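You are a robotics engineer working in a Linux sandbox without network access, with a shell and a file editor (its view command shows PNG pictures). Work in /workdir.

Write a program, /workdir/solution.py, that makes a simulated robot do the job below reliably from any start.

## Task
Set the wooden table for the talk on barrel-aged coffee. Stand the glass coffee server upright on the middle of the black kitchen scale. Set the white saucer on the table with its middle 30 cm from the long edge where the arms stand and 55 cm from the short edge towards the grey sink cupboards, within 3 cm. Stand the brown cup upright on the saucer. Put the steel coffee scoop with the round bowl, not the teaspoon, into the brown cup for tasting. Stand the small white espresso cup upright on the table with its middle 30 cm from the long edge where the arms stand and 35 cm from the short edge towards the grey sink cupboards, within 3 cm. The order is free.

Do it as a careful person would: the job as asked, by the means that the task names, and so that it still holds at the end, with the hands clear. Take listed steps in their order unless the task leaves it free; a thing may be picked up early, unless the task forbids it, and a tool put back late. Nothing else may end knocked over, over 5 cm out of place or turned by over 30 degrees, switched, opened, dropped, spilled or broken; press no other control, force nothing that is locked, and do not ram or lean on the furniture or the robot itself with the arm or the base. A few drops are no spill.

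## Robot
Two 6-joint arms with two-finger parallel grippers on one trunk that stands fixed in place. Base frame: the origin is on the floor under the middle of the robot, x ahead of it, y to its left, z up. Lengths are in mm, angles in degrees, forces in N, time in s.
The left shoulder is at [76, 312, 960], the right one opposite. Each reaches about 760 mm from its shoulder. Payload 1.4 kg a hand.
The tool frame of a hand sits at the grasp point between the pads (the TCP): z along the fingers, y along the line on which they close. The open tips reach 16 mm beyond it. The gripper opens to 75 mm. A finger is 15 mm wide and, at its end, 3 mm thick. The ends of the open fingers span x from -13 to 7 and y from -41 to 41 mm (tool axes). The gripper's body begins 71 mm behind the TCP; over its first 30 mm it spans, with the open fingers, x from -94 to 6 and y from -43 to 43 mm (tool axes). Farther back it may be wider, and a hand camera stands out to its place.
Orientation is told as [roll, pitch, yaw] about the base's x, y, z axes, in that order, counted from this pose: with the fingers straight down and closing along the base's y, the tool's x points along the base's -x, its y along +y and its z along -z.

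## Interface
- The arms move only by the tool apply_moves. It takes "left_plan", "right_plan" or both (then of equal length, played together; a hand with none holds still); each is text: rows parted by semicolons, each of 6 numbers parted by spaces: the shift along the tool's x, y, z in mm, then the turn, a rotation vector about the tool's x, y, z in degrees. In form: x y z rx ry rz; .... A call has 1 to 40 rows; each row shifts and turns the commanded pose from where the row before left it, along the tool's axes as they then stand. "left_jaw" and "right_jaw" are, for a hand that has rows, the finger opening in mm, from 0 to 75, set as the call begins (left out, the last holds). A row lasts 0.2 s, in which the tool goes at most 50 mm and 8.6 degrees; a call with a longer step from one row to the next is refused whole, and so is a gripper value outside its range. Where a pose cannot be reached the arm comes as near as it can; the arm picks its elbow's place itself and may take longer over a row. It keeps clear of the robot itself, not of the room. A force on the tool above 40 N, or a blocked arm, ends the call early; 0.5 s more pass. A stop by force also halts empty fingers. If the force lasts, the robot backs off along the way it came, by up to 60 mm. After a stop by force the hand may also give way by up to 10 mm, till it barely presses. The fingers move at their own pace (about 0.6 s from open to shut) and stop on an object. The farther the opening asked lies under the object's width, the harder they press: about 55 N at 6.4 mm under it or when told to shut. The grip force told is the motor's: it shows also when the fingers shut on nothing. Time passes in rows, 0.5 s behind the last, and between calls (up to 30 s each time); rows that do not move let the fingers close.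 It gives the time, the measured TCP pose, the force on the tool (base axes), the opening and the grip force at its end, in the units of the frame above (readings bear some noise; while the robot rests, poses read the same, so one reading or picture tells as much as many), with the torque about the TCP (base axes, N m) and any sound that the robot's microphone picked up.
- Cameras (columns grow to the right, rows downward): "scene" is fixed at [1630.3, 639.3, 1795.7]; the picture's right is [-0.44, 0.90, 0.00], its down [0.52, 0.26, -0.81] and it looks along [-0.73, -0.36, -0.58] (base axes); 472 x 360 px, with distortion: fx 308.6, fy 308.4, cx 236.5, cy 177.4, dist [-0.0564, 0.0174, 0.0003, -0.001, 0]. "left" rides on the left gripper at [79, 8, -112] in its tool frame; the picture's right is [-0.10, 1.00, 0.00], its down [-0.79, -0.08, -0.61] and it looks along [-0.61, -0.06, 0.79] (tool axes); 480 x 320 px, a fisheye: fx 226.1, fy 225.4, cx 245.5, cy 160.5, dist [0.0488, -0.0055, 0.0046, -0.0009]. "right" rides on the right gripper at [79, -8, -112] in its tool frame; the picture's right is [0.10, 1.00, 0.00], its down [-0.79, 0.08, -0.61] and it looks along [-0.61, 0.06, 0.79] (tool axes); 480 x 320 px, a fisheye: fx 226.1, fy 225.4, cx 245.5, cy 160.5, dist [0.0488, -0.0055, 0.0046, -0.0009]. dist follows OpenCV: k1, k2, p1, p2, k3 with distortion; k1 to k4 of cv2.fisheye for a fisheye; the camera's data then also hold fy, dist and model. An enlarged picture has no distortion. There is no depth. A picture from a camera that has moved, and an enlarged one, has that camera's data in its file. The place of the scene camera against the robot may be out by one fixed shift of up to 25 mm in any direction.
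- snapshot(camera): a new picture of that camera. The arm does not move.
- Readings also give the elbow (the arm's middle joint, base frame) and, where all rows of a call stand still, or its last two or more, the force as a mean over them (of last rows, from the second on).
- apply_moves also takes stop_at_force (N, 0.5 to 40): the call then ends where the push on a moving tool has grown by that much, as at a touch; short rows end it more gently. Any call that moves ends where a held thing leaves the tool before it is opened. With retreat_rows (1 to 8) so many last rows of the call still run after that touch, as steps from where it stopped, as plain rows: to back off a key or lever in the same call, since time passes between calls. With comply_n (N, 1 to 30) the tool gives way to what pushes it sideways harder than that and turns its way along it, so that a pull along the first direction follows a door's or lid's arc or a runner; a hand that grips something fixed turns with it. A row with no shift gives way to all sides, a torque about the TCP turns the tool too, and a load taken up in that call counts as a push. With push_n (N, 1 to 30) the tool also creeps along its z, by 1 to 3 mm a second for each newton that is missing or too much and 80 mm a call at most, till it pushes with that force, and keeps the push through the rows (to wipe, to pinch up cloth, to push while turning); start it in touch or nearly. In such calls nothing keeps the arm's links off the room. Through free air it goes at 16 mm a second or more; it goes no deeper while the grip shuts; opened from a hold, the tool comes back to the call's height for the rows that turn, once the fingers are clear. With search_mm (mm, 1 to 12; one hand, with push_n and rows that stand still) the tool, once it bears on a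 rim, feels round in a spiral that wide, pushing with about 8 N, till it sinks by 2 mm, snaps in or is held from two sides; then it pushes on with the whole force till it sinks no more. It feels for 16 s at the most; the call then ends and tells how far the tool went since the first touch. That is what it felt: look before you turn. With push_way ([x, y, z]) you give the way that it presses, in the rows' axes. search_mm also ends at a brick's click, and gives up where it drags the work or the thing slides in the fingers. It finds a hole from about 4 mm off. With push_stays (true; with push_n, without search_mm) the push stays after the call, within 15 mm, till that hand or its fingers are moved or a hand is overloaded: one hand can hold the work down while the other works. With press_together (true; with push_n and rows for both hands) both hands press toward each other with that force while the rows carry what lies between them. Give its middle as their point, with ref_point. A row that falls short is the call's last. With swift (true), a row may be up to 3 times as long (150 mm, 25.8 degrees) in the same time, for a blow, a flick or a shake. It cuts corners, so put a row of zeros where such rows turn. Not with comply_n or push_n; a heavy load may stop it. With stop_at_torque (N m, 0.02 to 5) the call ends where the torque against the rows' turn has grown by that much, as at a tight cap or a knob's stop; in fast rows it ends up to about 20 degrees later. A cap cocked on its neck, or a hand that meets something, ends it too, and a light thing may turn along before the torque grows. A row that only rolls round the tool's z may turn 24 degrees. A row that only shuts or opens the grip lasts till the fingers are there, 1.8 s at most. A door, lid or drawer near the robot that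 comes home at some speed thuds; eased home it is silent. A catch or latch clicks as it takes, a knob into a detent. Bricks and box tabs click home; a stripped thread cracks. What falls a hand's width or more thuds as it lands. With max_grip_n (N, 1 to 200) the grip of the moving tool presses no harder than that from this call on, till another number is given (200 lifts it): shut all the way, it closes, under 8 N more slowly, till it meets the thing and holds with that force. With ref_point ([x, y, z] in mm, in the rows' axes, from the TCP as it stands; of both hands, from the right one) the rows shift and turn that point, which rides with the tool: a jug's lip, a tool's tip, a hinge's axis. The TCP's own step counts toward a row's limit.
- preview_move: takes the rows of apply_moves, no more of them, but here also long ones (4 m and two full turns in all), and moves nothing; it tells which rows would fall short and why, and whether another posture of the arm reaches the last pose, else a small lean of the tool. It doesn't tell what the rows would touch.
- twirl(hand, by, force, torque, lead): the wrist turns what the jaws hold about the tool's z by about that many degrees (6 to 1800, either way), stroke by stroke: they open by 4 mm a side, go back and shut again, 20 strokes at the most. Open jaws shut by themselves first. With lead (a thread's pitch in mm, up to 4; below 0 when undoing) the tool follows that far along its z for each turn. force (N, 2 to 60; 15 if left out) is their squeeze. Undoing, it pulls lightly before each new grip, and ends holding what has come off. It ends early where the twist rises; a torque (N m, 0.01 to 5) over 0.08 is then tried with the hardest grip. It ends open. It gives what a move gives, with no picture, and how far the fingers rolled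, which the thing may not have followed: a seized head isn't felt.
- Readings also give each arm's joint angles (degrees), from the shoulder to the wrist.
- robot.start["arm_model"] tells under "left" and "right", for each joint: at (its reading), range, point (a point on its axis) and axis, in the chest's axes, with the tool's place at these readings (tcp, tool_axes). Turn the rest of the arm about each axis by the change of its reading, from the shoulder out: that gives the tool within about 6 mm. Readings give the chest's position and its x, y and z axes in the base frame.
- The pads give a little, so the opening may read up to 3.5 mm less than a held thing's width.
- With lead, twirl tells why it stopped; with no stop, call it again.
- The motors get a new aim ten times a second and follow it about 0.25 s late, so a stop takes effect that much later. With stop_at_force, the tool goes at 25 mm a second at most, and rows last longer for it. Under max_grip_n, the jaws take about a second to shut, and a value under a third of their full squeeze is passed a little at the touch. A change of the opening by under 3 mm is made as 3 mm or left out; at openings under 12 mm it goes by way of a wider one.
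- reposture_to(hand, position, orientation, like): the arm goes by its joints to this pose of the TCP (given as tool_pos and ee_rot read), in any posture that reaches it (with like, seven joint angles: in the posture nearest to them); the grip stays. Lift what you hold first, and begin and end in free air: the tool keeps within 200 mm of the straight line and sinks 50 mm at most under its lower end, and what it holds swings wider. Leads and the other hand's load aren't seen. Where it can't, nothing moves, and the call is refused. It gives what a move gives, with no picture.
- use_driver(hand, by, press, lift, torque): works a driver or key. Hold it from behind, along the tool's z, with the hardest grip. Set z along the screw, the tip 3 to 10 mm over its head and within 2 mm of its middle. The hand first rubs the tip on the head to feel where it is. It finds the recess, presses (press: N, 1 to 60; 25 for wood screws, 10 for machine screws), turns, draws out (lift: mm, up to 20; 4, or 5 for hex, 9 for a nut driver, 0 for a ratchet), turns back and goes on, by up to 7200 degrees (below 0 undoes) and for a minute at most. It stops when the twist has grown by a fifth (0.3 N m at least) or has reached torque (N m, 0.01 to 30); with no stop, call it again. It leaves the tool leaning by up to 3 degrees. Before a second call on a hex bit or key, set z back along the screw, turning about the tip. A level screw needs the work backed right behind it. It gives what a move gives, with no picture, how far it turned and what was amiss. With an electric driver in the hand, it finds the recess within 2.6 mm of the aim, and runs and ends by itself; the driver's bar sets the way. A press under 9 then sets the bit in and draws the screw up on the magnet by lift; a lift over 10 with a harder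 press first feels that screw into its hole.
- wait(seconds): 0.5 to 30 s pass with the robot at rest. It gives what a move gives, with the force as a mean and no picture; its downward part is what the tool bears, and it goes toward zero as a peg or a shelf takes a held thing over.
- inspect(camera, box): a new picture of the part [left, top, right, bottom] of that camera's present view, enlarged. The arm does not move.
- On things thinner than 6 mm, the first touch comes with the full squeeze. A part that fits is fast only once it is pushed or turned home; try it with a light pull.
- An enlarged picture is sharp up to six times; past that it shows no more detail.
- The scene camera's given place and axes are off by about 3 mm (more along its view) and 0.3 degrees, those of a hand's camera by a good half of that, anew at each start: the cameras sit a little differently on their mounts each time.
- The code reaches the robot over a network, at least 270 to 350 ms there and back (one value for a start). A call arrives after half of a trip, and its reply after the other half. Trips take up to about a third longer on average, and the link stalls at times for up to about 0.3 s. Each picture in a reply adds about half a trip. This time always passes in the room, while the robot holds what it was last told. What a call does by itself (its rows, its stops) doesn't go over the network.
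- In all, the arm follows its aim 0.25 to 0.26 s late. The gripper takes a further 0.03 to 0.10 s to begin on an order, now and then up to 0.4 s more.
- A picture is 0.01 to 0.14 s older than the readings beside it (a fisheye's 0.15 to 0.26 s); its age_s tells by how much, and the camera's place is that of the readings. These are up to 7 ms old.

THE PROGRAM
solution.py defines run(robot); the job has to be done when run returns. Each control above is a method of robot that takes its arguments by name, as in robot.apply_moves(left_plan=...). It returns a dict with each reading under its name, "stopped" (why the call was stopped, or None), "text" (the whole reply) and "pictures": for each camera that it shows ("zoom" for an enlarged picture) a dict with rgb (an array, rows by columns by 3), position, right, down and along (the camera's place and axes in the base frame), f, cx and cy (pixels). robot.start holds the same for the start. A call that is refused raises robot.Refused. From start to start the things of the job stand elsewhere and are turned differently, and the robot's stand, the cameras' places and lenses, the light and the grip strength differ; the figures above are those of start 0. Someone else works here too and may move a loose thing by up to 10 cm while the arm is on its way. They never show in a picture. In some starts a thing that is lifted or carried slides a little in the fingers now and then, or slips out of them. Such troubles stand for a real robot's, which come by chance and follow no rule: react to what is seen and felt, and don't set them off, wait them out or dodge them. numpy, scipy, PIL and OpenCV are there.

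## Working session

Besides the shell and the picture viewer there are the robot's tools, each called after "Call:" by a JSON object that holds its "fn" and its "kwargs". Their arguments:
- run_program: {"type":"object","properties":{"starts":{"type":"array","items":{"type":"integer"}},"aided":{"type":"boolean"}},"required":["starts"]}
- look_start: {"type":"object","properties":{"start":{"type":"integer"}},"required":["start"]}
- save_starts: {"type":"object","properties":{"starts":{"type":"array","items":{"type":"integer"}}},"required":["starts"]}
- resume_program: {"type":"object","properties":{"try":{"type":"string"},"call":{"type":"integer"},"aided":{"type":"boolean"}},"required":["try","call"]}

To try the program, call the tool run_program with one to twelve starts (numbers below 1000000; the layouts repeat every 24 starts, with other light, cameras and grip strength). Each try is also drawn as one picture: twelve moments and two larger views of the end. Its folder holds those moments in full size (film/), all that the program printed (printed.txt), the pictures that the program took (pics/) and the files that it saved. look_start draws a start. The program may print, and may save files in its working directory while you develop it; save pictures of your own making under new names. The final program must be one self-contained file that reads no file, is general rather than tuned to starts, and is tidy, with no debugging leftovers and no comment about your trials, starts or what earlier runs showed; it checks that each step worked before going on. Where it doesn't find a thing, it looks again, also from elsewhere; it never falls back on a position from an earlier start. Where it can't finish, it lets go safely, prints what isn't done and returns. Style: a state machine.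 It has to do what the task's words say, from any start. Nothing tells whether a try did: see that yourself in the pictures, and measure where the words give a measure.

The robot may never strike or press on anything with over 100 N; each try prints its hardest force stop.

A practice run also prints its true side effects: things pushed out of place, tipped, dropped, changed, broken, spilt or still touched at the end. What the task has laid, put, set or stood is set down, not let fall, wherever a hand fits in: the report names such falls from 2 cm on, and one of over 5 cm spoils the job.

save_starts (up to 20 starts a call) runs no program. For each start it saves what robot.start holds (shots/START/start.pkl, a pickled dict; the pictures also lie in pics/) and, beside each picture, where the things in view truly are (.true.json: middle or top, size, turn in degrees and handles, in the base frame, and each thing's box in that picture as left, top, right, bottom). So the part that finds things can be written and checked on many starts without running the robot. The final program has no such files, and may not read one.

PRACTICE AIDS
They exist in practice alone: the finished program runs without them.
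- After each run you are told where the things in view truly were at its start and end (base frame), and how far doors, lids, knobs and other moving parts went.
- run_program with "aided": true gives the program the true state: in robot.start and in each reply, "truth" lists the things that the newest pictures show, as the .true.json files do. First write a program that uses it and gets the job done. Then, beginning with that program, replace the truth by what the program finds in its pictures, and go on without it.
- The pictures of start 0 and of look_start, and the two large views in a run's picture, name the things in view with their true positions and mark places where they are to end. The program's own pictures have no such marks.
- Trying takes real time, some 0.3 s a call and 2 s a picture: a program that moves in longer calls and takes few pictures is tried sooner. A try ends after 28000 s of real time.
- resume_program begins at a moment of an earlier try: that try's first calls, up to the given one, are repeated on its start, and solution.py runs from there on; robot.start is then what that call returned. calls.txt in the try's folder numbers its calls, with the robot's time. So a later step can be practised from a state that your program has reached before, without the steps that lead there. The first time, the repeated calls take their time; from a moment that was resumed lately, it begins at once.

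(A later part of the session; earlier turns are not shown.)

```bash
cd /workdir && cat src/50_plan.py
```

```text
# ---------------------------------------------------------------- ways to hold the things

@dataclass
class Grips:
    """Ways to hold a thing: tool poses in its frame, at the hold and just before it, and their costs."""
    holds: np.ndarray
    entries: np.ndarray
    costs: np.ndarray
    opening: float


def leaning(tilt, lowest=None):
    """Tool pose with the fingers tilted from the vertical towards +x, their lowest corner at a height."""
    angle = np.radians(tilt)
    height = 0.0 if lowest is None else lowest + 16.0 * np.cos(angle) + 7.0 * abs(np.sin(angle))
    return shift(z=height) @ turn("y", -np.asarray(tilt)) @ DOWN


def wall_grips(radius, height, flare, depth):
    """A cup is pinched by its wall, away from the handle, with the fingers tilted along the wall."""
    around, way, tilt = grid(np.arange(60.0, 301.0, 15.0), [-90.0, 90.0], [0.0, 15.0, 30.0, 40.0, 48.0, 56.0])
    wall = turn("z", around) @ shift(radius, 0.0, height) @ turn("y", flare) @ turn("z", way)
    holds = wall @ shift(-9.0 * (1.0 - tilt / 50.0)) @ leaning(tilt, -depth)
    return Grips(holds, shift(z=depth + 18.0) @ holds, 0.2 * ((tilt - 30.0) / 26.0) ** 2, 34.0)


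def rim_grips():
    """The saucer is pinched by its rim, one finger under it, with the fingers along its slope."""
    around, roll = grid(np.arange(0.0, 360.0, 7.5), [-90.0, 90.0])
    hold = leaning(62.0) @ turn("z", roll)
    return Grips(turn("z", around) @ shift(-62.0, 0.0, 23.0) @ hold,
                 turn("z", around) @ shift(-102.0, 0.0, 31.0) @ hold, 0.0 * roll, 27.0)


def handle_grips():
    """The server is held by the bow of its handle: across it, or with one finger through it."""
    tilt, roll, tip, costs = np.array([(45, 0, 60, 0.1), (55, 0, 60, 0.0), (65, 0, 60, 0.1), (74, 0, 60, 0.4),
                                       (-24, 180, 85, 0.7), (-15, 180, 78, 0.6), (0, 180, 68, 0.5), (20, 180, 64, 0.5)]).T
    across = shift(tip, 0.0, 64.0) @ turn("z", 180.0) @ leaning(tilt) @ turn("z", roll) @ shift(z=-16.0)
    way, skew, slope = grid([-1.0, 1.0], [-20.0, 0.0, 15.0], [52.0, 62.0, 72.0])
    through = shift(78.0, 0.0, 72.0) @ turn("y", -8.0) @ turn("z", way * (90.0 - skew)) @ leaning(slope) @ shift(5.0, 0.0, -3.0)
    holds = np.concatenate([across, through])
    back = np.r_[np.where(roll, 55.0, 45.0), 40.0 + 0 * way]
    return Grips(holds, holds @ shift(z=-back), np.r_[costs, 0.8 + abs(skew) / 40.0], 44.0)


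def stem_grips():
    """The scoop is held across its handle, near the end."""
    way, tilt = grid([0.0, 180.0], [-30.0, -15.0, 0.0, 15.0, 30.0, 45.0])
    holds = shift(100.0) @ turn("z", way) @ shift(-10.0 * np.sin(np.radians(tilt))) @ leaning(tilt, 1.5)
    return Grips(holds, holds @ shift(z=-40.0), 0.1 * (tilt / 45.0) ** 2, 36.0)


# ---------------------------------------------------------------- room to move

def hand_balls(gap):
    """Balls (x, y, z, radius) in the tool frame that fill the fingers, and those that fill the rest."""
    fingers = [(x, side * (gap / 2 + radius), z, radius)
               for z, radius, xs in ((14.0, 2.0, (-6.0, 5.0)), (-5.0, 4.5, (-25.0, 2.0)),
                                     (-28.0, 8.0, (-48.0, -24.0, -1.0)), (-56.0, 12.0, (-78.0, -42.0, -6.0)))
               for x in xs for side in (-1, 1)]
    rail = [(x, y, -86.0, 18.0) for x in (-78.0, -44.0, -10.0) for y in (-28.0, 28.0)]
    rest = [(-44.0, 0.0, -120.0, 36.0), (-44.0, 0.0, -166.0, 44.0),
            (10.0, 0.0, -120.0, 14.0), (45.0, 0.0, -120.0, 14.0), (84.0, 0.0, -118.0, 27.0)]
    return np.array(fingers), np.array(rail + rest)


UPPER_ARM_BALLS = np.array([(0.0, 0.0, z, 44.0) for z in np.linspace(0.0, UPPER_ARM, 6)])
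FOREARM_BALLS = np.array([(x, 0.0, FOREARM_RISE, 40.0) for x in np.linspace(45.0, FOREARM, 5)])


def carry_balls(pose, balls):
    moved = apply(pose, balls[:, :3])
    return np.concatenate([moved, np.broadcast_to(balls[:, 3:], moved.shape[:-1] + (1,))], -1)


def thing_balls(thing):
    points = [ring(radius, height, AROUND[::2]) for radius, height in thing.discs]
    points += [thing.handle[0][::3]] if thing.handle else []
    return np.pad(np.vstack(points), ((0, 0), (0, 1)), constant_values=2.0)


def block_distance(thing, points):
    """Distance of points, given in the thing's frame, from its blocks; below zero inside."""
    x, y, z = np.moveaxis(points.astype(np.float32), -1, 0)
    least = np.inf
    for middle, length, width, radius, top in thing.blocks:
        side = np.hypot((abs(x - middle) - length).clip(0.0), (abs(y) - width).clip(0.0)) - radius
        least = np.minimum(least, np.hypot(side.clip(0.0), (z - top).clip(0.0)) + np.maximum(side, z - top).clip(None, 0.0))
    return least


def clearance(balls, things):
    """For each set of balls, the least room between it and the things."""
    least = np.full(balls.shape[:-2], 200.0)
    for thing in things:
        distance = block_distance(thing, apply(np.linalg.inv(thing.pose), balls[..., :3]))
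        least = np.minimum(least, (distance - balls[..., 3]).min(-1))
    return least


def arm_balls(arm, joints, gap):
    """The fingers' balls, and those of the rest of the hand and of the arm, at these joint readings."""
    shoulder, elbow, _, _, tool = arm.frames(joints)
    fingers, rest = (carry_balls(tool, balls) for balls in hand_balls(gap))
    return fingers, np.concatenate([rest, carry_balls(elbow, FOREARM_BALLS), carry_balls(shoulder, UPPER_ARM_BALLS)], -2)


def arm_clearance(arm, joints, gap, things, touched=()):
    """Room between the arm and the things, the table and itself; the fingers may touch some things."""
    fingers, rest = arm_balls(arm, joints, gap)
    camera, upper_arm = rest[..., 10:11, :], rest[..., -len(UPPER_ARM_BALLS):, :]
    own = (norm(upper_arm[..., :3] - camera[..., :3]) - upper_arm[..., 3] - camera[..., 3]).min(-1)
    table = (rest[..., :11, 2] - rest[..., :11, 3]).min(-1)
    return np.min([own, table + 10.0, clearance(rest, things),
                   clearance(fingers, [thing for thing in things if thing not in touched])], 0)


def slack(joints):
    """Degrees that are left to the nearest joint limit or to a nearly stretched elbow; -1 out of reach."""
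    left = np.minimum(joints - JOINT_LOW, JOINT_HIGH - joints).min(-1)
    return np.nan_to_num(np.minimum(left, 0.6 * (joints[..., 2] - STRETCHED - 14.0)), nan=-1.0)


def shortfall(value, least, ample):
    """A cost that is 0 at an ample value, 1 at the least one and infinite below."""
    return np.where(value < least, np.inf, ((ample - value).clip(0.0) / (ample - least)) ** 2)


def raised(joints, degrees):
    return joints - np.multiply.outer(degrees, [0.0, 1.0, 0.0, 0.0, 0.0, 0.0])


def hovering(joints):
    """The posture from which the hand comes down to this one."""
    return raised(joints, 7.0)


def route(arm, start, end, gap, things):
    """Waypoints for an empty hand from one posture to another, and the room that they leave."""
    ways = [np.array([start, (2 * start + end) / 3, (start + 2 * end) / 3, end])]
    for first, last in itertools.product((0.0, 12.0, 24.0, 36.0), repeat=2):
        ways.append(np.array([start, raised(start, first), raised(end, last), end]))
    ways = np.array(ways)
    share = np.linspace(0.1, 0.9, 7)[:, None, None, None]
    samples = ways[:, :-1] * (1 - share) + ways[:, 1:] * share
    lowest = arm_balls(arm, samples, gap)[0][..., 2].min(-1)
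    room = np.minimum(arm_clearance(arm, samples, gap, things), lowest)
    length = abs(np.diff(ways, axis=1)).max(-1).sum(-1)
    best = np.argmin((((60.0 - room).clip(0.0) / 30.0) ** 4).mean((0, 2)) + length / 200.0)
    return ways[best, 1:], room[:, best].min()


# ---------------------------------------------------------------- planning one thing's way

@dataclass
class Transfer:
    """One pick and place: who holds the thing how, where it goes, and by which poses."""
    thing: Thing
    arm: Arm
    hold: np.ndarray
    entry: np.ndarray
    goal: np.ndarray
    support: Thing
    way: np.ndarray
    cost: float
    final: bool = True


def hold_costs(arm, thing, poses, others, support=None):
    """Costs, by pose of the thing and by grip, of coming to it and holding it there."""
    grips = thing.grips
    tools = poses[:, None] @ grips.holds
    held = arm.solve(tools)
    costs = shortfall(slack(held), 1.0, 14.0)
    reached = np.nonzero(np.isfinite(costs))
    entered = arm.solve_near(poses[reached[0]] @ grips.entries[reached[1]])
    joints = np.nan_to_num(np.stack([held[reached], entered, hovering(entered)]))
    room = arm_clearance(arm, joints, grips.opening, others, [support]).min(0, initial=200.0)
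    costs[reached] += shortfall(room, 8.0, 40.0) + shortfall(slack(entered), 0.0, 3.0)
    return costs


def ways_between(arm, thing, hold, start, goal):
    """Possible ways of a thing: up, across at some height and with some bow, and down; and their costs."""
    ends, middle, bow = grid([0.0, 35.0, 70.0], [0.0, 30.0, 65.0, 110.0], [0.0, -70.0, 70.0, -140.0, 140.0, -220.0, 220.0])
    share = np.linspace(0.0, 1.0, 17)
    first, last = (shift(z=thing.lift if pose[2, 3] > 3.0 else 25.0) @ pose for pose in (start, goal))
    change = difference(first, last)
    if thing.upright:
        line = nudge(first, share[:, None] * change)
    else:
        joints = np.nan_to_num(arm.solve_near(np.array([first, last]) @ hold))
        line = arm.pose(joints[0] + share[:, None] * (joints[1] - joints[0])) @ np.linalg.inv(hold)
    level = np.interp(share, [0.0, 0.6, 1.0], [first[2, 3], max(first[2, 3], last[2, 3]), last[2, 3]])
    arch = np.sin(np.pi * share)
    rise = level - line[:, 2, 3] + ends[:, None] + middle[:, None] * np.minimum(1.0, 1.6 * arch)
    aside = bow[:, None] * arch / (norm(change[:2]) + 20.0)
    return shift(-aside * change[1], aside * change[0], rise) @ line, (ends + middle) / 110.0 + abs(bow) / 400.0


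def best_way(arm, thing, hold, start, goal, others, table):
    """The cheapest way on which this arm can carry the thing, and its cost."""
    ways, costs = ways_between(arm, thing, hold, start, goal)
    joints = arm.solve_near(ways @ hold)
    costs = costs + 0.5 * shortfall(slack(joints).min(1), 0.0, 10.0)
    usable = np.isfinite(costs) & (abs(np.diff(joints, axis=1)).max((1, 2)) < 30.0)
    usable &= table.margin(ways[..., :3, 3]).min(1) > 0.0
    if not usable.any():
        return None, np.inf
    ways, joints, costs = ways[usable], joints[usable], costs[usable]
    room = np.minimum(arm_clearance(arm, joints, 10.0, others), clearance(carry_balls(ways, thing_balls(thing)), others))
    costs = costs + shortfall(room.min(1), 8.0, 30.0)
    return ways[np.argmin(costs)], costs.min()


def best_transfer(arms, table, thing, goals, goal_costs, others, support=None):
    """The best single pick and place of the thing to one of the goal poses, or None."""
    options = []
    for arm in arms:
        pick = hold_costs(arm, thing, thing.pose[None], others, thing.rests_on)[0] + thing.grips.costs
        if np.isfinite(pick).any():
            swing = abs(difference(thing.pose, goals)[:, 5]) if thing.upright else 0.0
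            costs = hold_costs(arm, thing, goals, others, support) + pick + (goal_costs + swing / 400.0)[:, None]
            order = np.argsort(costs, axis=None)[:60]
            options += [(costs.flat[k], arm, *np.unravel_index(k, costs.shape)) for k in order if np.isfinite(costs.flat[k])]
    best = None
    for count, (cost, arm, goal, grip) in enumerate(sorted(options, key=lambda option: option[0])):
        if best is not None and (cost > best.cost or count > 25):
            break
        hold, entry = thing.grips.holds[grip], thing.grips.entries[grip]
        way, more = best_way(arm, thing, hold, thing.pose, goals[goal], others, table)
        if cost + more < (np.inf if best is None else best.cost):
            best = Transfer(thing, arm, hold, entry, goals[goal], support, way, cost + more)
    return best


def free_spots(table, thing, others, kept_free):
    """Poses on the bare table where the thing can wait, clear of the others and of the given balls."""
    yaws = np.arange(0.0, 360.0, 30.0) if thing.handle else [0.0]
    x, y, yaw = grid(np.arange(60.0, 360.0, 50.0), np.arange(100.0, TABLE_SIZE[1] - 99.0, 50.0), yaws)
    spots = shift(x + table.corner[0], y + table.corner[1]) @ turn("z", yaw)
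    balls = carry_balls(spots, thing_balls(thing))
    room = np.minimum(clearance(balls, others), table.margin(balls).min(-1) + 10.0)
    if len(kept_free):
        inside = block_distance(thing, apply(np.linalg.inv(spots), kept_free[:, :3])) - kept_free[:, 3]
        room = np.minimum(room, inside.min(-1))
    costs = shortfall(room, 25.0, 60.0) + norm(spots[:, :2, 3] - thing.place) / 500.0
    keep = np.argsort(costs)[:min(np.isfinite(costs).sum(), 60000 // len(thing.grips.holds))]
    return spots[keep], costs[keep]


def best_relay(arms, table, thing, goals, goal_costs, others, support):
    """The best move to a spot from which new grips, or the other arm, lead on to the goal; or None."""
    spots, costs = free_spots(table, thing, others, thing_balls(thing)[:0])
    holds = np.hstack([hold_costs(arm, thing, spots, others) + thing.grips.costs / 2 for arm in arms])
    finish = np.hstack([hold_costs(arm, thing, goals, others, support) + thing.grips.costs / 2 for arm in arms])
    onward = (holds + (finish + goal_costs[:, None]).min(0)).min(1, initial=np.inf)
    onward = np.minimum(onward, (holds + (holds + (costs + onward)[:, None]).min(0, initial=np.inf)).min(1) + 3.0)
    useful = np.isfinite(onward)
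    transfer = best_transfer(arms, table, thing, spots[useful], (costs + 1.5 * onward)[useful], others)
    if transfer:
        transfer.final = False
    return transfer


def swept_balls(transfer):
    """Balls that fill the room which a transfer takes up."""
    arm, thing = transfer.arm, transfer.thing
    ends = np.array([thing.pose, transfer.goal])
    poses = np.concatenate([ends, transfer.way[::2]])
    joints = arm.solve_near(np.concatenate([poses @ transfer.hold, ends @ transfer.entry]))
    balls = np.concatenate([part.reshape(-1, 4) for part in (*arm_balls(arm, joints, thing.grips.opening),
                                                             carry_balls(poses, thing_balls(thing)))])
    return balls[balls[:, 2] - balls[:, 3] < 150.0]
```

```bash
cd /workdir && cat dev/x5.py dev/util.py dev/show.py dev/build.sh
```

```text
import pickle, os
LOG=[]
class Spy:
    def __init__(s,r): s.r=r;s.start=r.start;s.Refused=r.Refused;s.n=0;s.truth={};s.note(r.start)
    def note(s,rep):
        for t in rep.get('truth') or []: s.truth[t['name']]=t
    def __getattr__(s,name):
        def call(**k):
            rep=getattr(s.r,name)(**k);s.n+=1;s.note(rep);s.last=rep;return rep
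        return call
def true_pose(spy,n,rig):
    key,off,dy={'saucer':('saucer',0,0),'brown cup':('coffee cup',-13,180),'espresso cup':('espresso cup',-10,180),'server':('coffee server',-11.2,180),'scoop':('coffee scoop',-53.5,0),'scale':('kitchen scale pan',-18,90)}[n]
    t=spy.truth[key];c=t.get('centre',t.get('top'))
    o=rig.table.corner-(np.array(spy.truth['tasting table']['top'][:2])-[500,600])
    z=t['foot_top_z'][0]-900 if n in('brown cup','server') else 0
    return shift(c[0]+o[0],c[1]+o[1],z)@turn('z',t['yaw']+dy)@shift(off)
def upright(p,z,step=15.):
    g=shift(p[0],p[1],z)@turn('z',np.arange(0,360,step));return g,np.zeros(len(g))
def in_cup(cup):
    az,roll=grid(np.arange(0,360,15.),[-75.,-50.,-25.,0.,25.,50.,75.])
    pitch=26.-14.*np.cos(np.radians(roll))+6
    g=shift(*cup.pose[:3,3])@turn('z',az)@shift(-10,0,33)@turn('y',-pitch)@turn('x',roll)@turn('y',-9.4)@shift(z=-12)
    return g,(roll/75)**2
def run(robot):
    try: run2(robot)
    finally: pickle.dump(LOG,open('log.pkl','wb'))
def run2(robot):
    np.set_printoptions(precision=1,suppress=True,linewidth=200)
    spy=Spy(robot);rig=Rig(spy);arms=rig.arms
    mv=rig.move
    def move(paths,**k):
        before={a:a.joints for a in paths}
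        try: mv(paths,**k)
        finally:
            for a in paths: LOG.append(dict(kind='move',n=spy.n,hand=a.hand,before=before[a],aim=a.aim,bias=a.bias,joints=a.joints,gap=a.gap,force=spy.last[a.hand+'_wrist_force'],error=a.error,tag=TAG[0],text=spy.last['text']))
    rig.move=move;TAG=['start']
    def look(a,tag):
        e=a.error.copy();p=rig.look(a)
        LOG.append(dict(kind='pic',n=spy.n,cam=a.hand,tag=tag,pose=p.pose,located=p.located,tool=a.pose(),joints=a.joints,gap=a.gap,error=a.error,truth=dict(spy.truth),jump=difference(a.frames(a.joints,e)[-1],a.pose()),shot={k:v for k,v in p.shot.items() if k!='rgb'}));return p
    def zoom(P,tag,r=130):
        px=rig.overview.project(P+np.stack(grid([-r,r],[-r,r],[-30,r]),-1));c=(px.min(0)+px.max(0))/2;h=np.max((px.max(0)-px.min(0))/rig.overview.visible.shape[::-1])*np.array(rig.overview.visible.shape[::-1])/2
        p=rig.enlarge(c-h*.8,c+h*.8);LOG.append(dict(kind='pic',n=spy.n,cam='zoom',tag=tag,pose=p.pose,truth=dict(spy.truth),shot={k:v for k,v in p.shot.items() if k!='rgb'}))
    def rise(arm):
        p=arm.pose();w=[arm.solve(shift(z=dz)@p) for dz in np.linspace(0,max(0,125-p[2,3]),4)[1:]]
        return np.array(w+[w[-1]-[0,20,0,0,0,0]])
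    park=lambda a:np.array([75.*a.side,-30,30,50,0,0])
    rig.move({a:np.vstack([rise(a),park(a)]) for a in arms})
    rig.find_table();tb=rig.table
    LOG.append(dict(kind='table',corner=tb.corner,camera=tb.camera))
    for az in((10,38),(-38,-10)):
        rig.move({a:np.array([[z,-8,-4,78,0,0.]]) for a,z in zip(arms,az)})
        for a in arms: look(a,'overview')
    rig.move({a:[park(a)] for a in arms})
    things=make_things();saucer,cup,esp,server,scale,scoop=things
    saucer.grips=rim_grips();cup.grips=wall_grips(47.5,59,8,22);esp.grips=wall_grips(34.7,44,12,19);server.grips=handle_grips();scoop.grips=stem_grips()
    cup.lift=28;server.lift=25;scoop.lift=72;scoop.upright=False
    done=set()
    def show(n): 
        key={'saucer':'saucer','brown cup':'coffee cup','espresso cup':'espresso cup','server':'coffee server','scoop':'coffee scoop'}[n];t=spy.truth[key];return '%s z%s tilt%s'%(t['centre'],t['foot_top_z'][0],t['tilt'])
    for it in range(8):
        spy.snapshot(camera='scene')
        for t in things: t.pose=true_pose(spy,t.name,rig)
        jobs=[]
        if server not in done: jobs.append((server,*upright(apply(scale.pose,np.array([[18.,0,0]]))[0],18.,10.),scale))
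        if saucer not in done: jobs.append((saucer,*upright(tb.point(300,550),0.,7.5),None))
        elif cup not in done: jobs.append((cup,*upright(saucer.place,7.),saucer))
        elif scoop not in done: jobs.append((scoop,*in_cup(cup),cup))
        if esp not in done: jobs.append((esp,*upright(tb.point(300,350),0.),None))
        best=None
        for fn in(best_transfer,best_relay):
            ps=[]
            for t,g,c,sup in jobs:
                oth=[o for o in things if o is not t]
                c=c+shortfall(clearance(carry_balls(g,thing_balls(t)),[o for o in oth if o is not sup and o is not getattr(sup,'rests_on',None)]),10,40)
                ok=np.isfinite(c)
                p=fn(arms,tb,t,g[ok],c[ok],oth,sup) if ok.any() else None
                if p:ps.append(p)
            if ps: best=min(ps,key=lambda p:p.cost);break
        if best is None:break
        t,a=best.thing,best.arm;oth=[o for o in things if o is not t];op=t.grips.opening;N=t.name
        k=int(np.argmin(abs(t.grips.holds-best.hold).sum((1,2))))
        if t is server and k>=8: op=24.
        print(N,a.hand,'grip',k,'cost %.1f'%best.cost);TAG[0]='free'
        LOG.append(dict(kind='plan',name=N,hold=best.hold,goal=best.goal,pose=t.pose,grip=k))
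        ready=lambda:a.solve_near(t.pose@best.entry)
        over=np.array([ready()[0],-8,-4,78,0,0.])
        rig.move({a:np.vstack([route(a,a.aim,over,op,things)[0],route(a,over,hovering(ready()),op,things)[0]])},jaw=op,bias=np.zeros(6))
        look(a,N+' hover');zoom(t.pose[:3,3],N+' hover')
        P=true_pose(spy,N,rig)
        if norm(P[:2,3]-t.place)>10:
            print(' moved',P[:2,3]-t.place);rig.move({a:np.vstack([route(a,a.aim,over,op,things)[0],park(a)])});continue
        rig.move({a:[ready()]},step=25.);rig.settle(a,1);look(a,N+' ready')
        def line(A,B,n=4): return a.solve_near(nudge(A,np.linspace(0,1,n+1)[:,None]*difference(A,B)))
        rig.move({a:line(t.pose@best.entry,t.pose@best.hold)},step=12.);rig.settle(a,2);look(a,N+' at')
        hold=np.linalg.inv(t.pose)@a.pose();miss=difference(t.pose@best.hold,a.pose())
        TAG[0]=N;rig.move({a:[a.aim]},jaw=0.);rig.move({a:[a.aim]});g0=a.gap;look(a,N+' shut');zoom(t.pose[:3,3],N+' shut');s0=show(N)
        way,c=best_way(a,t,best.hold,t.pose,best.goal,oth,tb)
        if way is None: way=best.way
        rig.move({a:line(t.pose@best.hold,way[0]@best.hold)[1:]},step=10.);rig.settle(a,4 if t is server else 1);look(a,N+' up');zoom(t.pose[:3,3],N+' up');s1=show(N);b1=a.bias
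        rig.move({a:a.solve_near(way@best.hold)},step=20.);rig.settle(a,3);look(a,N+' over');zoom(best.goal[:3,3],N+' over');s2=show(N);g2=a.gap
        rig.move({a:line(way[-1]@best.hold,shift(z=-1)@best.goal@best.hold)},step=8.)
        if t is server: rig.move({a:[a.aim]},step=8.,bias=np.zeros(6))
        else: rig.settle(a,1)
        zoom(best.goal[:3,3],N+' down');s3=show(N);TAG[0]='free'
        rig.move({a:[a.aim]},jaw=op);look(a,N+' open')
        rig.move({a:line(best.goal@best.hold,best.goal@best.entry)[1:]},step=15.)
        t.pose=best.goal;t.rests_on=best.support
        rig.move({a:[hovering(a.aim)]},step=25.,bias=np.zeros(6));look(a,N+' left')
        over=np.array([a.aim[0],-8,-4,78,0,0.])
        rig.move({a:np.vstack([route(a,a.aim,over,op,things)[0],route(a,over,park(a),op,things)[0]])});zoom(best.goal[:3,3],N+' end')
        print(' miss',miss,'gap',g0,g2,'bias',b1);print(' shut',s0,'up',s1,'over',s2,'down',s3,'end',show(N))
        if best.final:done.add(t)
import sys;sys.path.insert(0,'/workdir/dev')
from sol import *
import pickle,json,glob,time
np.set_printoptions(precision=1,suppress=True,linewidth=170)
def truth(s):
    th={}
    for c in ['scene','left','right']:
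        for t in json.load(open(f'/workdir/shots/{s%24}/pics/000_{c}.true.json'))['things']: th.setdefault(t['name'],t)
    o={}
    def P(n,off,dy):
        t=th[n];c=t.get('centre',t.get('top'));return shift(c[0],c[1])@turn('z',t['yaw']+dy)@shift(off)
    o['saucer']=P('saucer',0,0);o['brown cup']=P('coffee cup',-13,180);o['espresso cup']=P('espresso cup',-10,180)
    o['server']=P('coffee server',-11.2,180);o['scoop']=P('coffee scoop',-53.5,0);o['scale']=P('kitchen scale pan',-18,90)
    return o,np.array(th['tasting table']['top'][:2])-[500,600]
class Fake:
    def __init__(s,d): s.d=d;s.start=d['start'];s.tiles=list(d['tiles']);s.hands=list(d['hands'])
    def snapshot(s,camera): return {'pictures':{camera:s.d['over'] if camera=='scene' else s.hands.pop(0)[1]}}
def replay(f):
    d=pickle.load(open(f,'rb'));rig=Rig(Fake(d))
    def scan(): return [Picture(t,rig.table.camera) for t in d['tiles']]
    rig.scan=scan;tiles=rig.find_table();hands=[rig.look(rig.arms[k%2]) for k in range(4)]
    return rig,tiles,hands
def draw(p,things,gamma=.8):
    im=(255*(p.shot['rgb']/255.)**gamma).astype(np.uint8).copy()
    for t,T in things:
        pts=[ring(r,z,AROUND) for r,z in t.discs[-1:]]+([t.handle[0]] if t.handle else [])+([oblong(110,85,18,0)] if t.faces else [])
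        for u,v in p.project(apply(T,np.vstack(pts))):
            if abs(u)<2000 and abs(v)<2000: cv2.circle(im,(int(round(u)),int(round(v))),1,(0,255,0),-1)
    c,_=cv2.findContours((p.visible<.5).astype(np.uint8),cv2.RETR_LIST,cv2.CHAIN_APPROX_NONE);cv2.drawContours(im,c,-1,(255,0,255),1)
    return im
def sheet(ims,n,f='/workdir/dev/m.png',k=1.):
    h=max(i.shape[0] for i in ims);w=max(i.shape[1] for i in ims);M=np.zeros(((len(ims)+n-1)//n*h,n*w,3),np.uint8)
    for j,i in enumerate(ims): M[j//n*h:j//n*h+i.shape[0],j%n*w:j%n*w+i.shape[1]]=i
    cv2.imwrite(f,cv2.resize(M,None,fx=k,fy=k,interpolation=cv2.INTER_AREA)[:,:,::-1])
from util import *
def load(run):
    L=pickle.load(open(f'/workdir/runs/{run}/log.pkl','rb'))
    fs=[(f,json.load(open(f[:-4]+'.json'))) for f in sorted(glob.glob(f'/workdir/runs/{run}/pics/*.png')) if '/000_' not in f]
    for e in L:
        if e['kind']=='pic':
            for k,(f,j) in enumerate(fs):
                if e['cam'] in f.split('/')[-1] and int(f.split('/')[-1].split('_')[0])>=e['n']-1 and np.allclose(j['position'],e['shot']['position'],atol=.2) and np.allclose(j['along'],e['shot']['along'],atol=2e-3) and abs(j.get('cx',0)-e['shot']['cx'])<.6:
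                    e['file']=f;fs=fs[k+1:];break
    return L
def rgb(e): return cv2.imread(e['file'])[:,:,::-1].copy()
def shot_of(f):
    j=json.load(open(f[:-4]+'.json'));j['rgb']=cv2.imread(f)[:,:,::-1].copy();return j
def rebuild(run):
    """Rig with table and map from a run's folder, and its log."""
    L=load(run);fs=sorted(glob.glob(f'/workdir/runs/{run}/pics/*.png'));s=int(run.split('start')[1])
    fs=[f for f in fs if '/000_' not in f];over=shot_of(fs[0]);tiles=[]
    for f in fs[1:]:
        if 'zoom' not in f:break
        tiles.append(shot_of(f))
    st=[e for e in L if e['kind']=='start'];st=st[0]['start'] if st else pickle.load(open(f'/workdir/shots/{s}/start.pkl','rb'))
    rig=Rig(Fake(dict(start=st,over=over,tiles=tiles,hands=[])));rig.scan=lambda *a:[Picture(t,rig.table.camera) for t in tiles]
    rig.tiles=rig.find_table()
    for e in L:
        if e['kind']=='pic': e['shot']=dict(e['shot'],rgb=rgb(e))
    return rig,L
if __name__=='__main__':
    L=load(sys.argv[1]);ims=[]
    for e in L:
        if e['kind']=='pic' and any(k in e['tag']+' '+e['cam'] for k in sys.argv[3:]):
            im=(255*(rgb(e)/255.)**.75).astype(np.uint8);cv2.putText(im,f"{e['n']} {e['tag']} {e.get('located','')}",(3,14),0,.5,(0,255,0),1);ims.append(im)
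    sheet(ims,int(sys.argv[2]))
cd /workdir; cat src/*.py > ${1:-dev/sol.py}
```

View /workdir/start0/pics/000_scene.png

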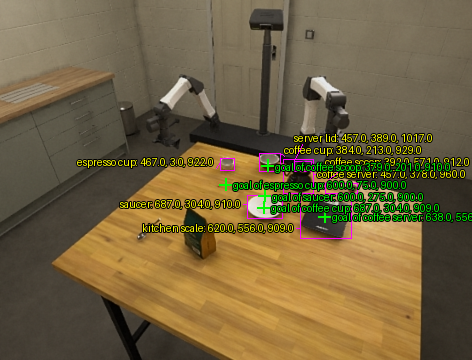

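```bash
cd /workdir && cat dev/t9.py dev/t12.py dev/t11.py && ls runs && ls runs/008_start15 && python3 dev/show.py 008_start15 4 "hover left" "hover right" "ready" 
```

```text
from util import *
class TB(Table):
    def __init__(s,c): s.corner=c
class R:pass
def setup(s):
    r=R();r.start=pickle.load(open(f'/workdir/shots/{s}/start.pkl','rb'));arms=[Arm(r,h) for h in HANDS]
    tr,c=truth(s);things=make_things()
    for t in things:t.pose=tr[t.name]
    saucer,cup,esp,server,scale,scoop=things
    saucer.grips=rim_grips();cup.grips=wall_grips(47.5,59,8,22);esp.grips=wall_grips(34.7,44,12,19);server.grips=handle_grips();scoop.grips=stem_grips()
    cup.lift=28;server.lift=25;scoop.lift=72;scoop.upright=False
    return arms,TB(c),things
def upright(p,z,step=15.):
    g=shift(p[0],p[1],z)@turn('z',np.arange(0,360,step));return g,np.zeros(len(g))
def in_cup(cup):
    az,roll=grid(np.arange(0,360,15.),[-75.,-50.,-25.,0.,25.,50.,75.])
    pitch=26.-14.*np.cos(np.radians(roll))+6
    g=shift(*cup.pose[:3,3])@turn('z',az)@shift(-10,0,33)@turn('y',-pitch)@turn('x',roll)@turn('y',-9.4)@shift(z=-12)
    return g,(roll/75)**2
if __name__=='__main__':
  for s in map(int,sys.argv[1:]) if len(sys.argv)>1 else range(24):
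    arms,tb,things=setup(s);saucer,cup,esp,server,scale,scoop=things;done=set();out=[];t0=time.time()
    for it in range(11):
        jobs=[]
        if server not in done: jobs.append((server,*upright(apply(scale.pose,np.array([[18.,0,0]]))[0],18.,10.),scale))
        if saucer not in done: jobs.append((saucer,*upright(tb.point(300,550),0.,7.5),None))
        elif cup not in done: jobs.append((cup,*upright(saucer.place,9.),saucer))
        elif scoop not in done: jobs.append((scoop,*in_cup(cup),cup))
        if esp not in done: jobs.append((esp,*upright(tb.point(300,350),0.),None))
        if not jobs:break
        best=None
        for fn in(best_transfer,best_relay):
            ps=[]
            for t,g,c,sup in jobs:
                oth=[o for o in things if o is not t]
                c=c+shortfall(clearance(carry_balls(g,thing_balls(t)),[o for o in oth if o is not sup and o is not getattr(sup,'rests_on',None)]),10,40)
                ok=np.isfinite(c)
                p=fn(arms,tb,t,g[ok],c[ok],oth,sup) if ok.any() else None
                if p:ps.append(p)
            if ps: best=min(ps,key=lambda p:p.cost);break
        if best is None:
            ps=[]
            for t,g,c0,sup in jobs:
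                for b in (cup,esp,scoop,server,saucer):
                    if b is t or b is sup or b in done:continue
                    oth=[o for o in things if o is not t and o is not b]
                    c=c0+shortfall(clearance(carry_balls(g,thing_balls(t)),[o for o in oth if o is not sup and o is not getattr(sup,'rests_on',None)]),10,40)
                    ok=np.isfinite(c)
                    if not ok.any():continue
                    p=best_transfer(arms,tb,t,g[ok],c[ok],oth,sup) or best_relay(arms,tb,t,g[ok],c[ok],oth,sup)
                    if p:
                        o2=[o for o in things if o is not b]
                        sp,sc=free_spots(tb,b,o2,swept_balls(p))
                        q=best_transfer(arms,tb,b,sp,sc,o2)
                        if q:q.final=False;q.cost+=p.cost;ps.append(q)
            if ps:best=min(ps,key=lambda p:p.cost);out.append('B')
        if best is None: out.append('STUCK '+','.join(j[0].name for j in jobs));break
        t=best.thing;tilt=np.degrees(np.arccos(-(best.goal@best.hold)[2,2]))
        out.append('%s%s %s %.1f t%.0f h%.0f'%(t.name[:5],'' if best.final else '*',best.arm.hand[0],best.cost,tilt,best.way[:,2,3].max()))
        t.pose=best.goal;t.rests_on=best.support
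        if best.final:done.add(t)
    print(s,' | '.join(out),'%.1fs'%(time.time()-t0))
from show import *
from scipy.optimize import least_squares
for run in sys.argv[1:]:
    rig,L=rebuild(run)
    for arm in rig.arms:
        M=[]
        for e in L:
            if e['kind']=='pic' and e['cam']==arm.hand:
                p=Picture(e['shot'],e['pose']);fit=rig.table.locate(p,False)
                if fit is None:continue
                q=solve_joints(arm.side,camera_pose(e['shot'])@np.linalg.inv(arm.mount));M.append((e['tag'],q,*fit))
        def model(x,q): return arm.frames(q,x[:9])[-1]@arm.mount
        floor=np.diag(np.array([1,1,1,.2,.2,.2])**2)
        W=[np.linalg.cholesky(np.linalg.inv(4*np.linalg.inv(m[3])+floor)).T for m in M]
        good=[not any(k in m[0] for k in('server up','server over')) for m in M]
        def res(x): return np.concatenate([w@difference(model(x,m[1]),m[2]) for w,m,g in zip(W,M,good) if g]+[x[:9]/[1,1,1,3,3,4,15,15,5]])
        x=least_squares(res,np.zeros(9),loss='soft_l1').x;print(run,arm.hand,x)
        for w,m in zip(W,M):
            d=difference(model(x,m[1]),m[2]);print('  %-20s'%m[0],d,'sd',np.sqrt(np.diag(np.linalg.inv(m[3]))).round(2).tolist(),'chi %.1f'%norm(w@d))
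from show import *
KEY={'saucer':'saucer','brown cup':'coffee cup','espresso cup':'espresso cup','server':'coffee server','scoop':'coffee scoop'}
for run in sys.argv[1:]:
  L=load(run);corner=[e for e in L if e['kind']=='table'][0]['corner']
  for e in L:
    if e['kind']=='plan':N=e['name'];print(N)
    if e['kind']=='move': mv=e
    if e['kind']=='pic' and e['tag'].split()[-1] in('shut','up','over','down') and e['cam']=='zoom':
        t=e['truth'][KEY[N]];o=corner-(np.array(e['truth']['tasting table']['top'][:2])-[500,600]);c=np.array(t['centre'])+[o[0],o[1],-900]
        side=1 if mv['hand']=='left' else -1
        if e['tag'].endswith('shut'):err=last['error'];T0=shift(*err[6:])@link_frames(side,mv['joints']+err[:6])[-1];h=np.linalg.inv(T0)@np.r_[c,1]
        Tc=shift(*err[6:])@link_frames(side,mv['joints']+err[:6])[-1];Tl=shift(*last['error'][6:])@link_frames(side,mv['joints']+last['error'][:6])[-1]
        print('  %-6s'%e['tag'].split()[-1],'true-const',c-(Tc@h)[:3],' true-ekf',c-(Tl@h)[:3],last['located'],'q',mv['joints'],'dq',np.sign(np.round(mv['joints']-mv['before'],1)).astype(int))
    if e['kind']=='pic' and e['cam']!='zoom': last=e
003_start14
003_start7
004_start14
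005_start14
006_start14
007_start0
007_start1
007_start10
007_start13
007_start15
007_start17
007_start2
007_start7
008_start12
008_start15
calls.txt
film
film.png
log.pkl
pics
printed.txt
solution.py
```

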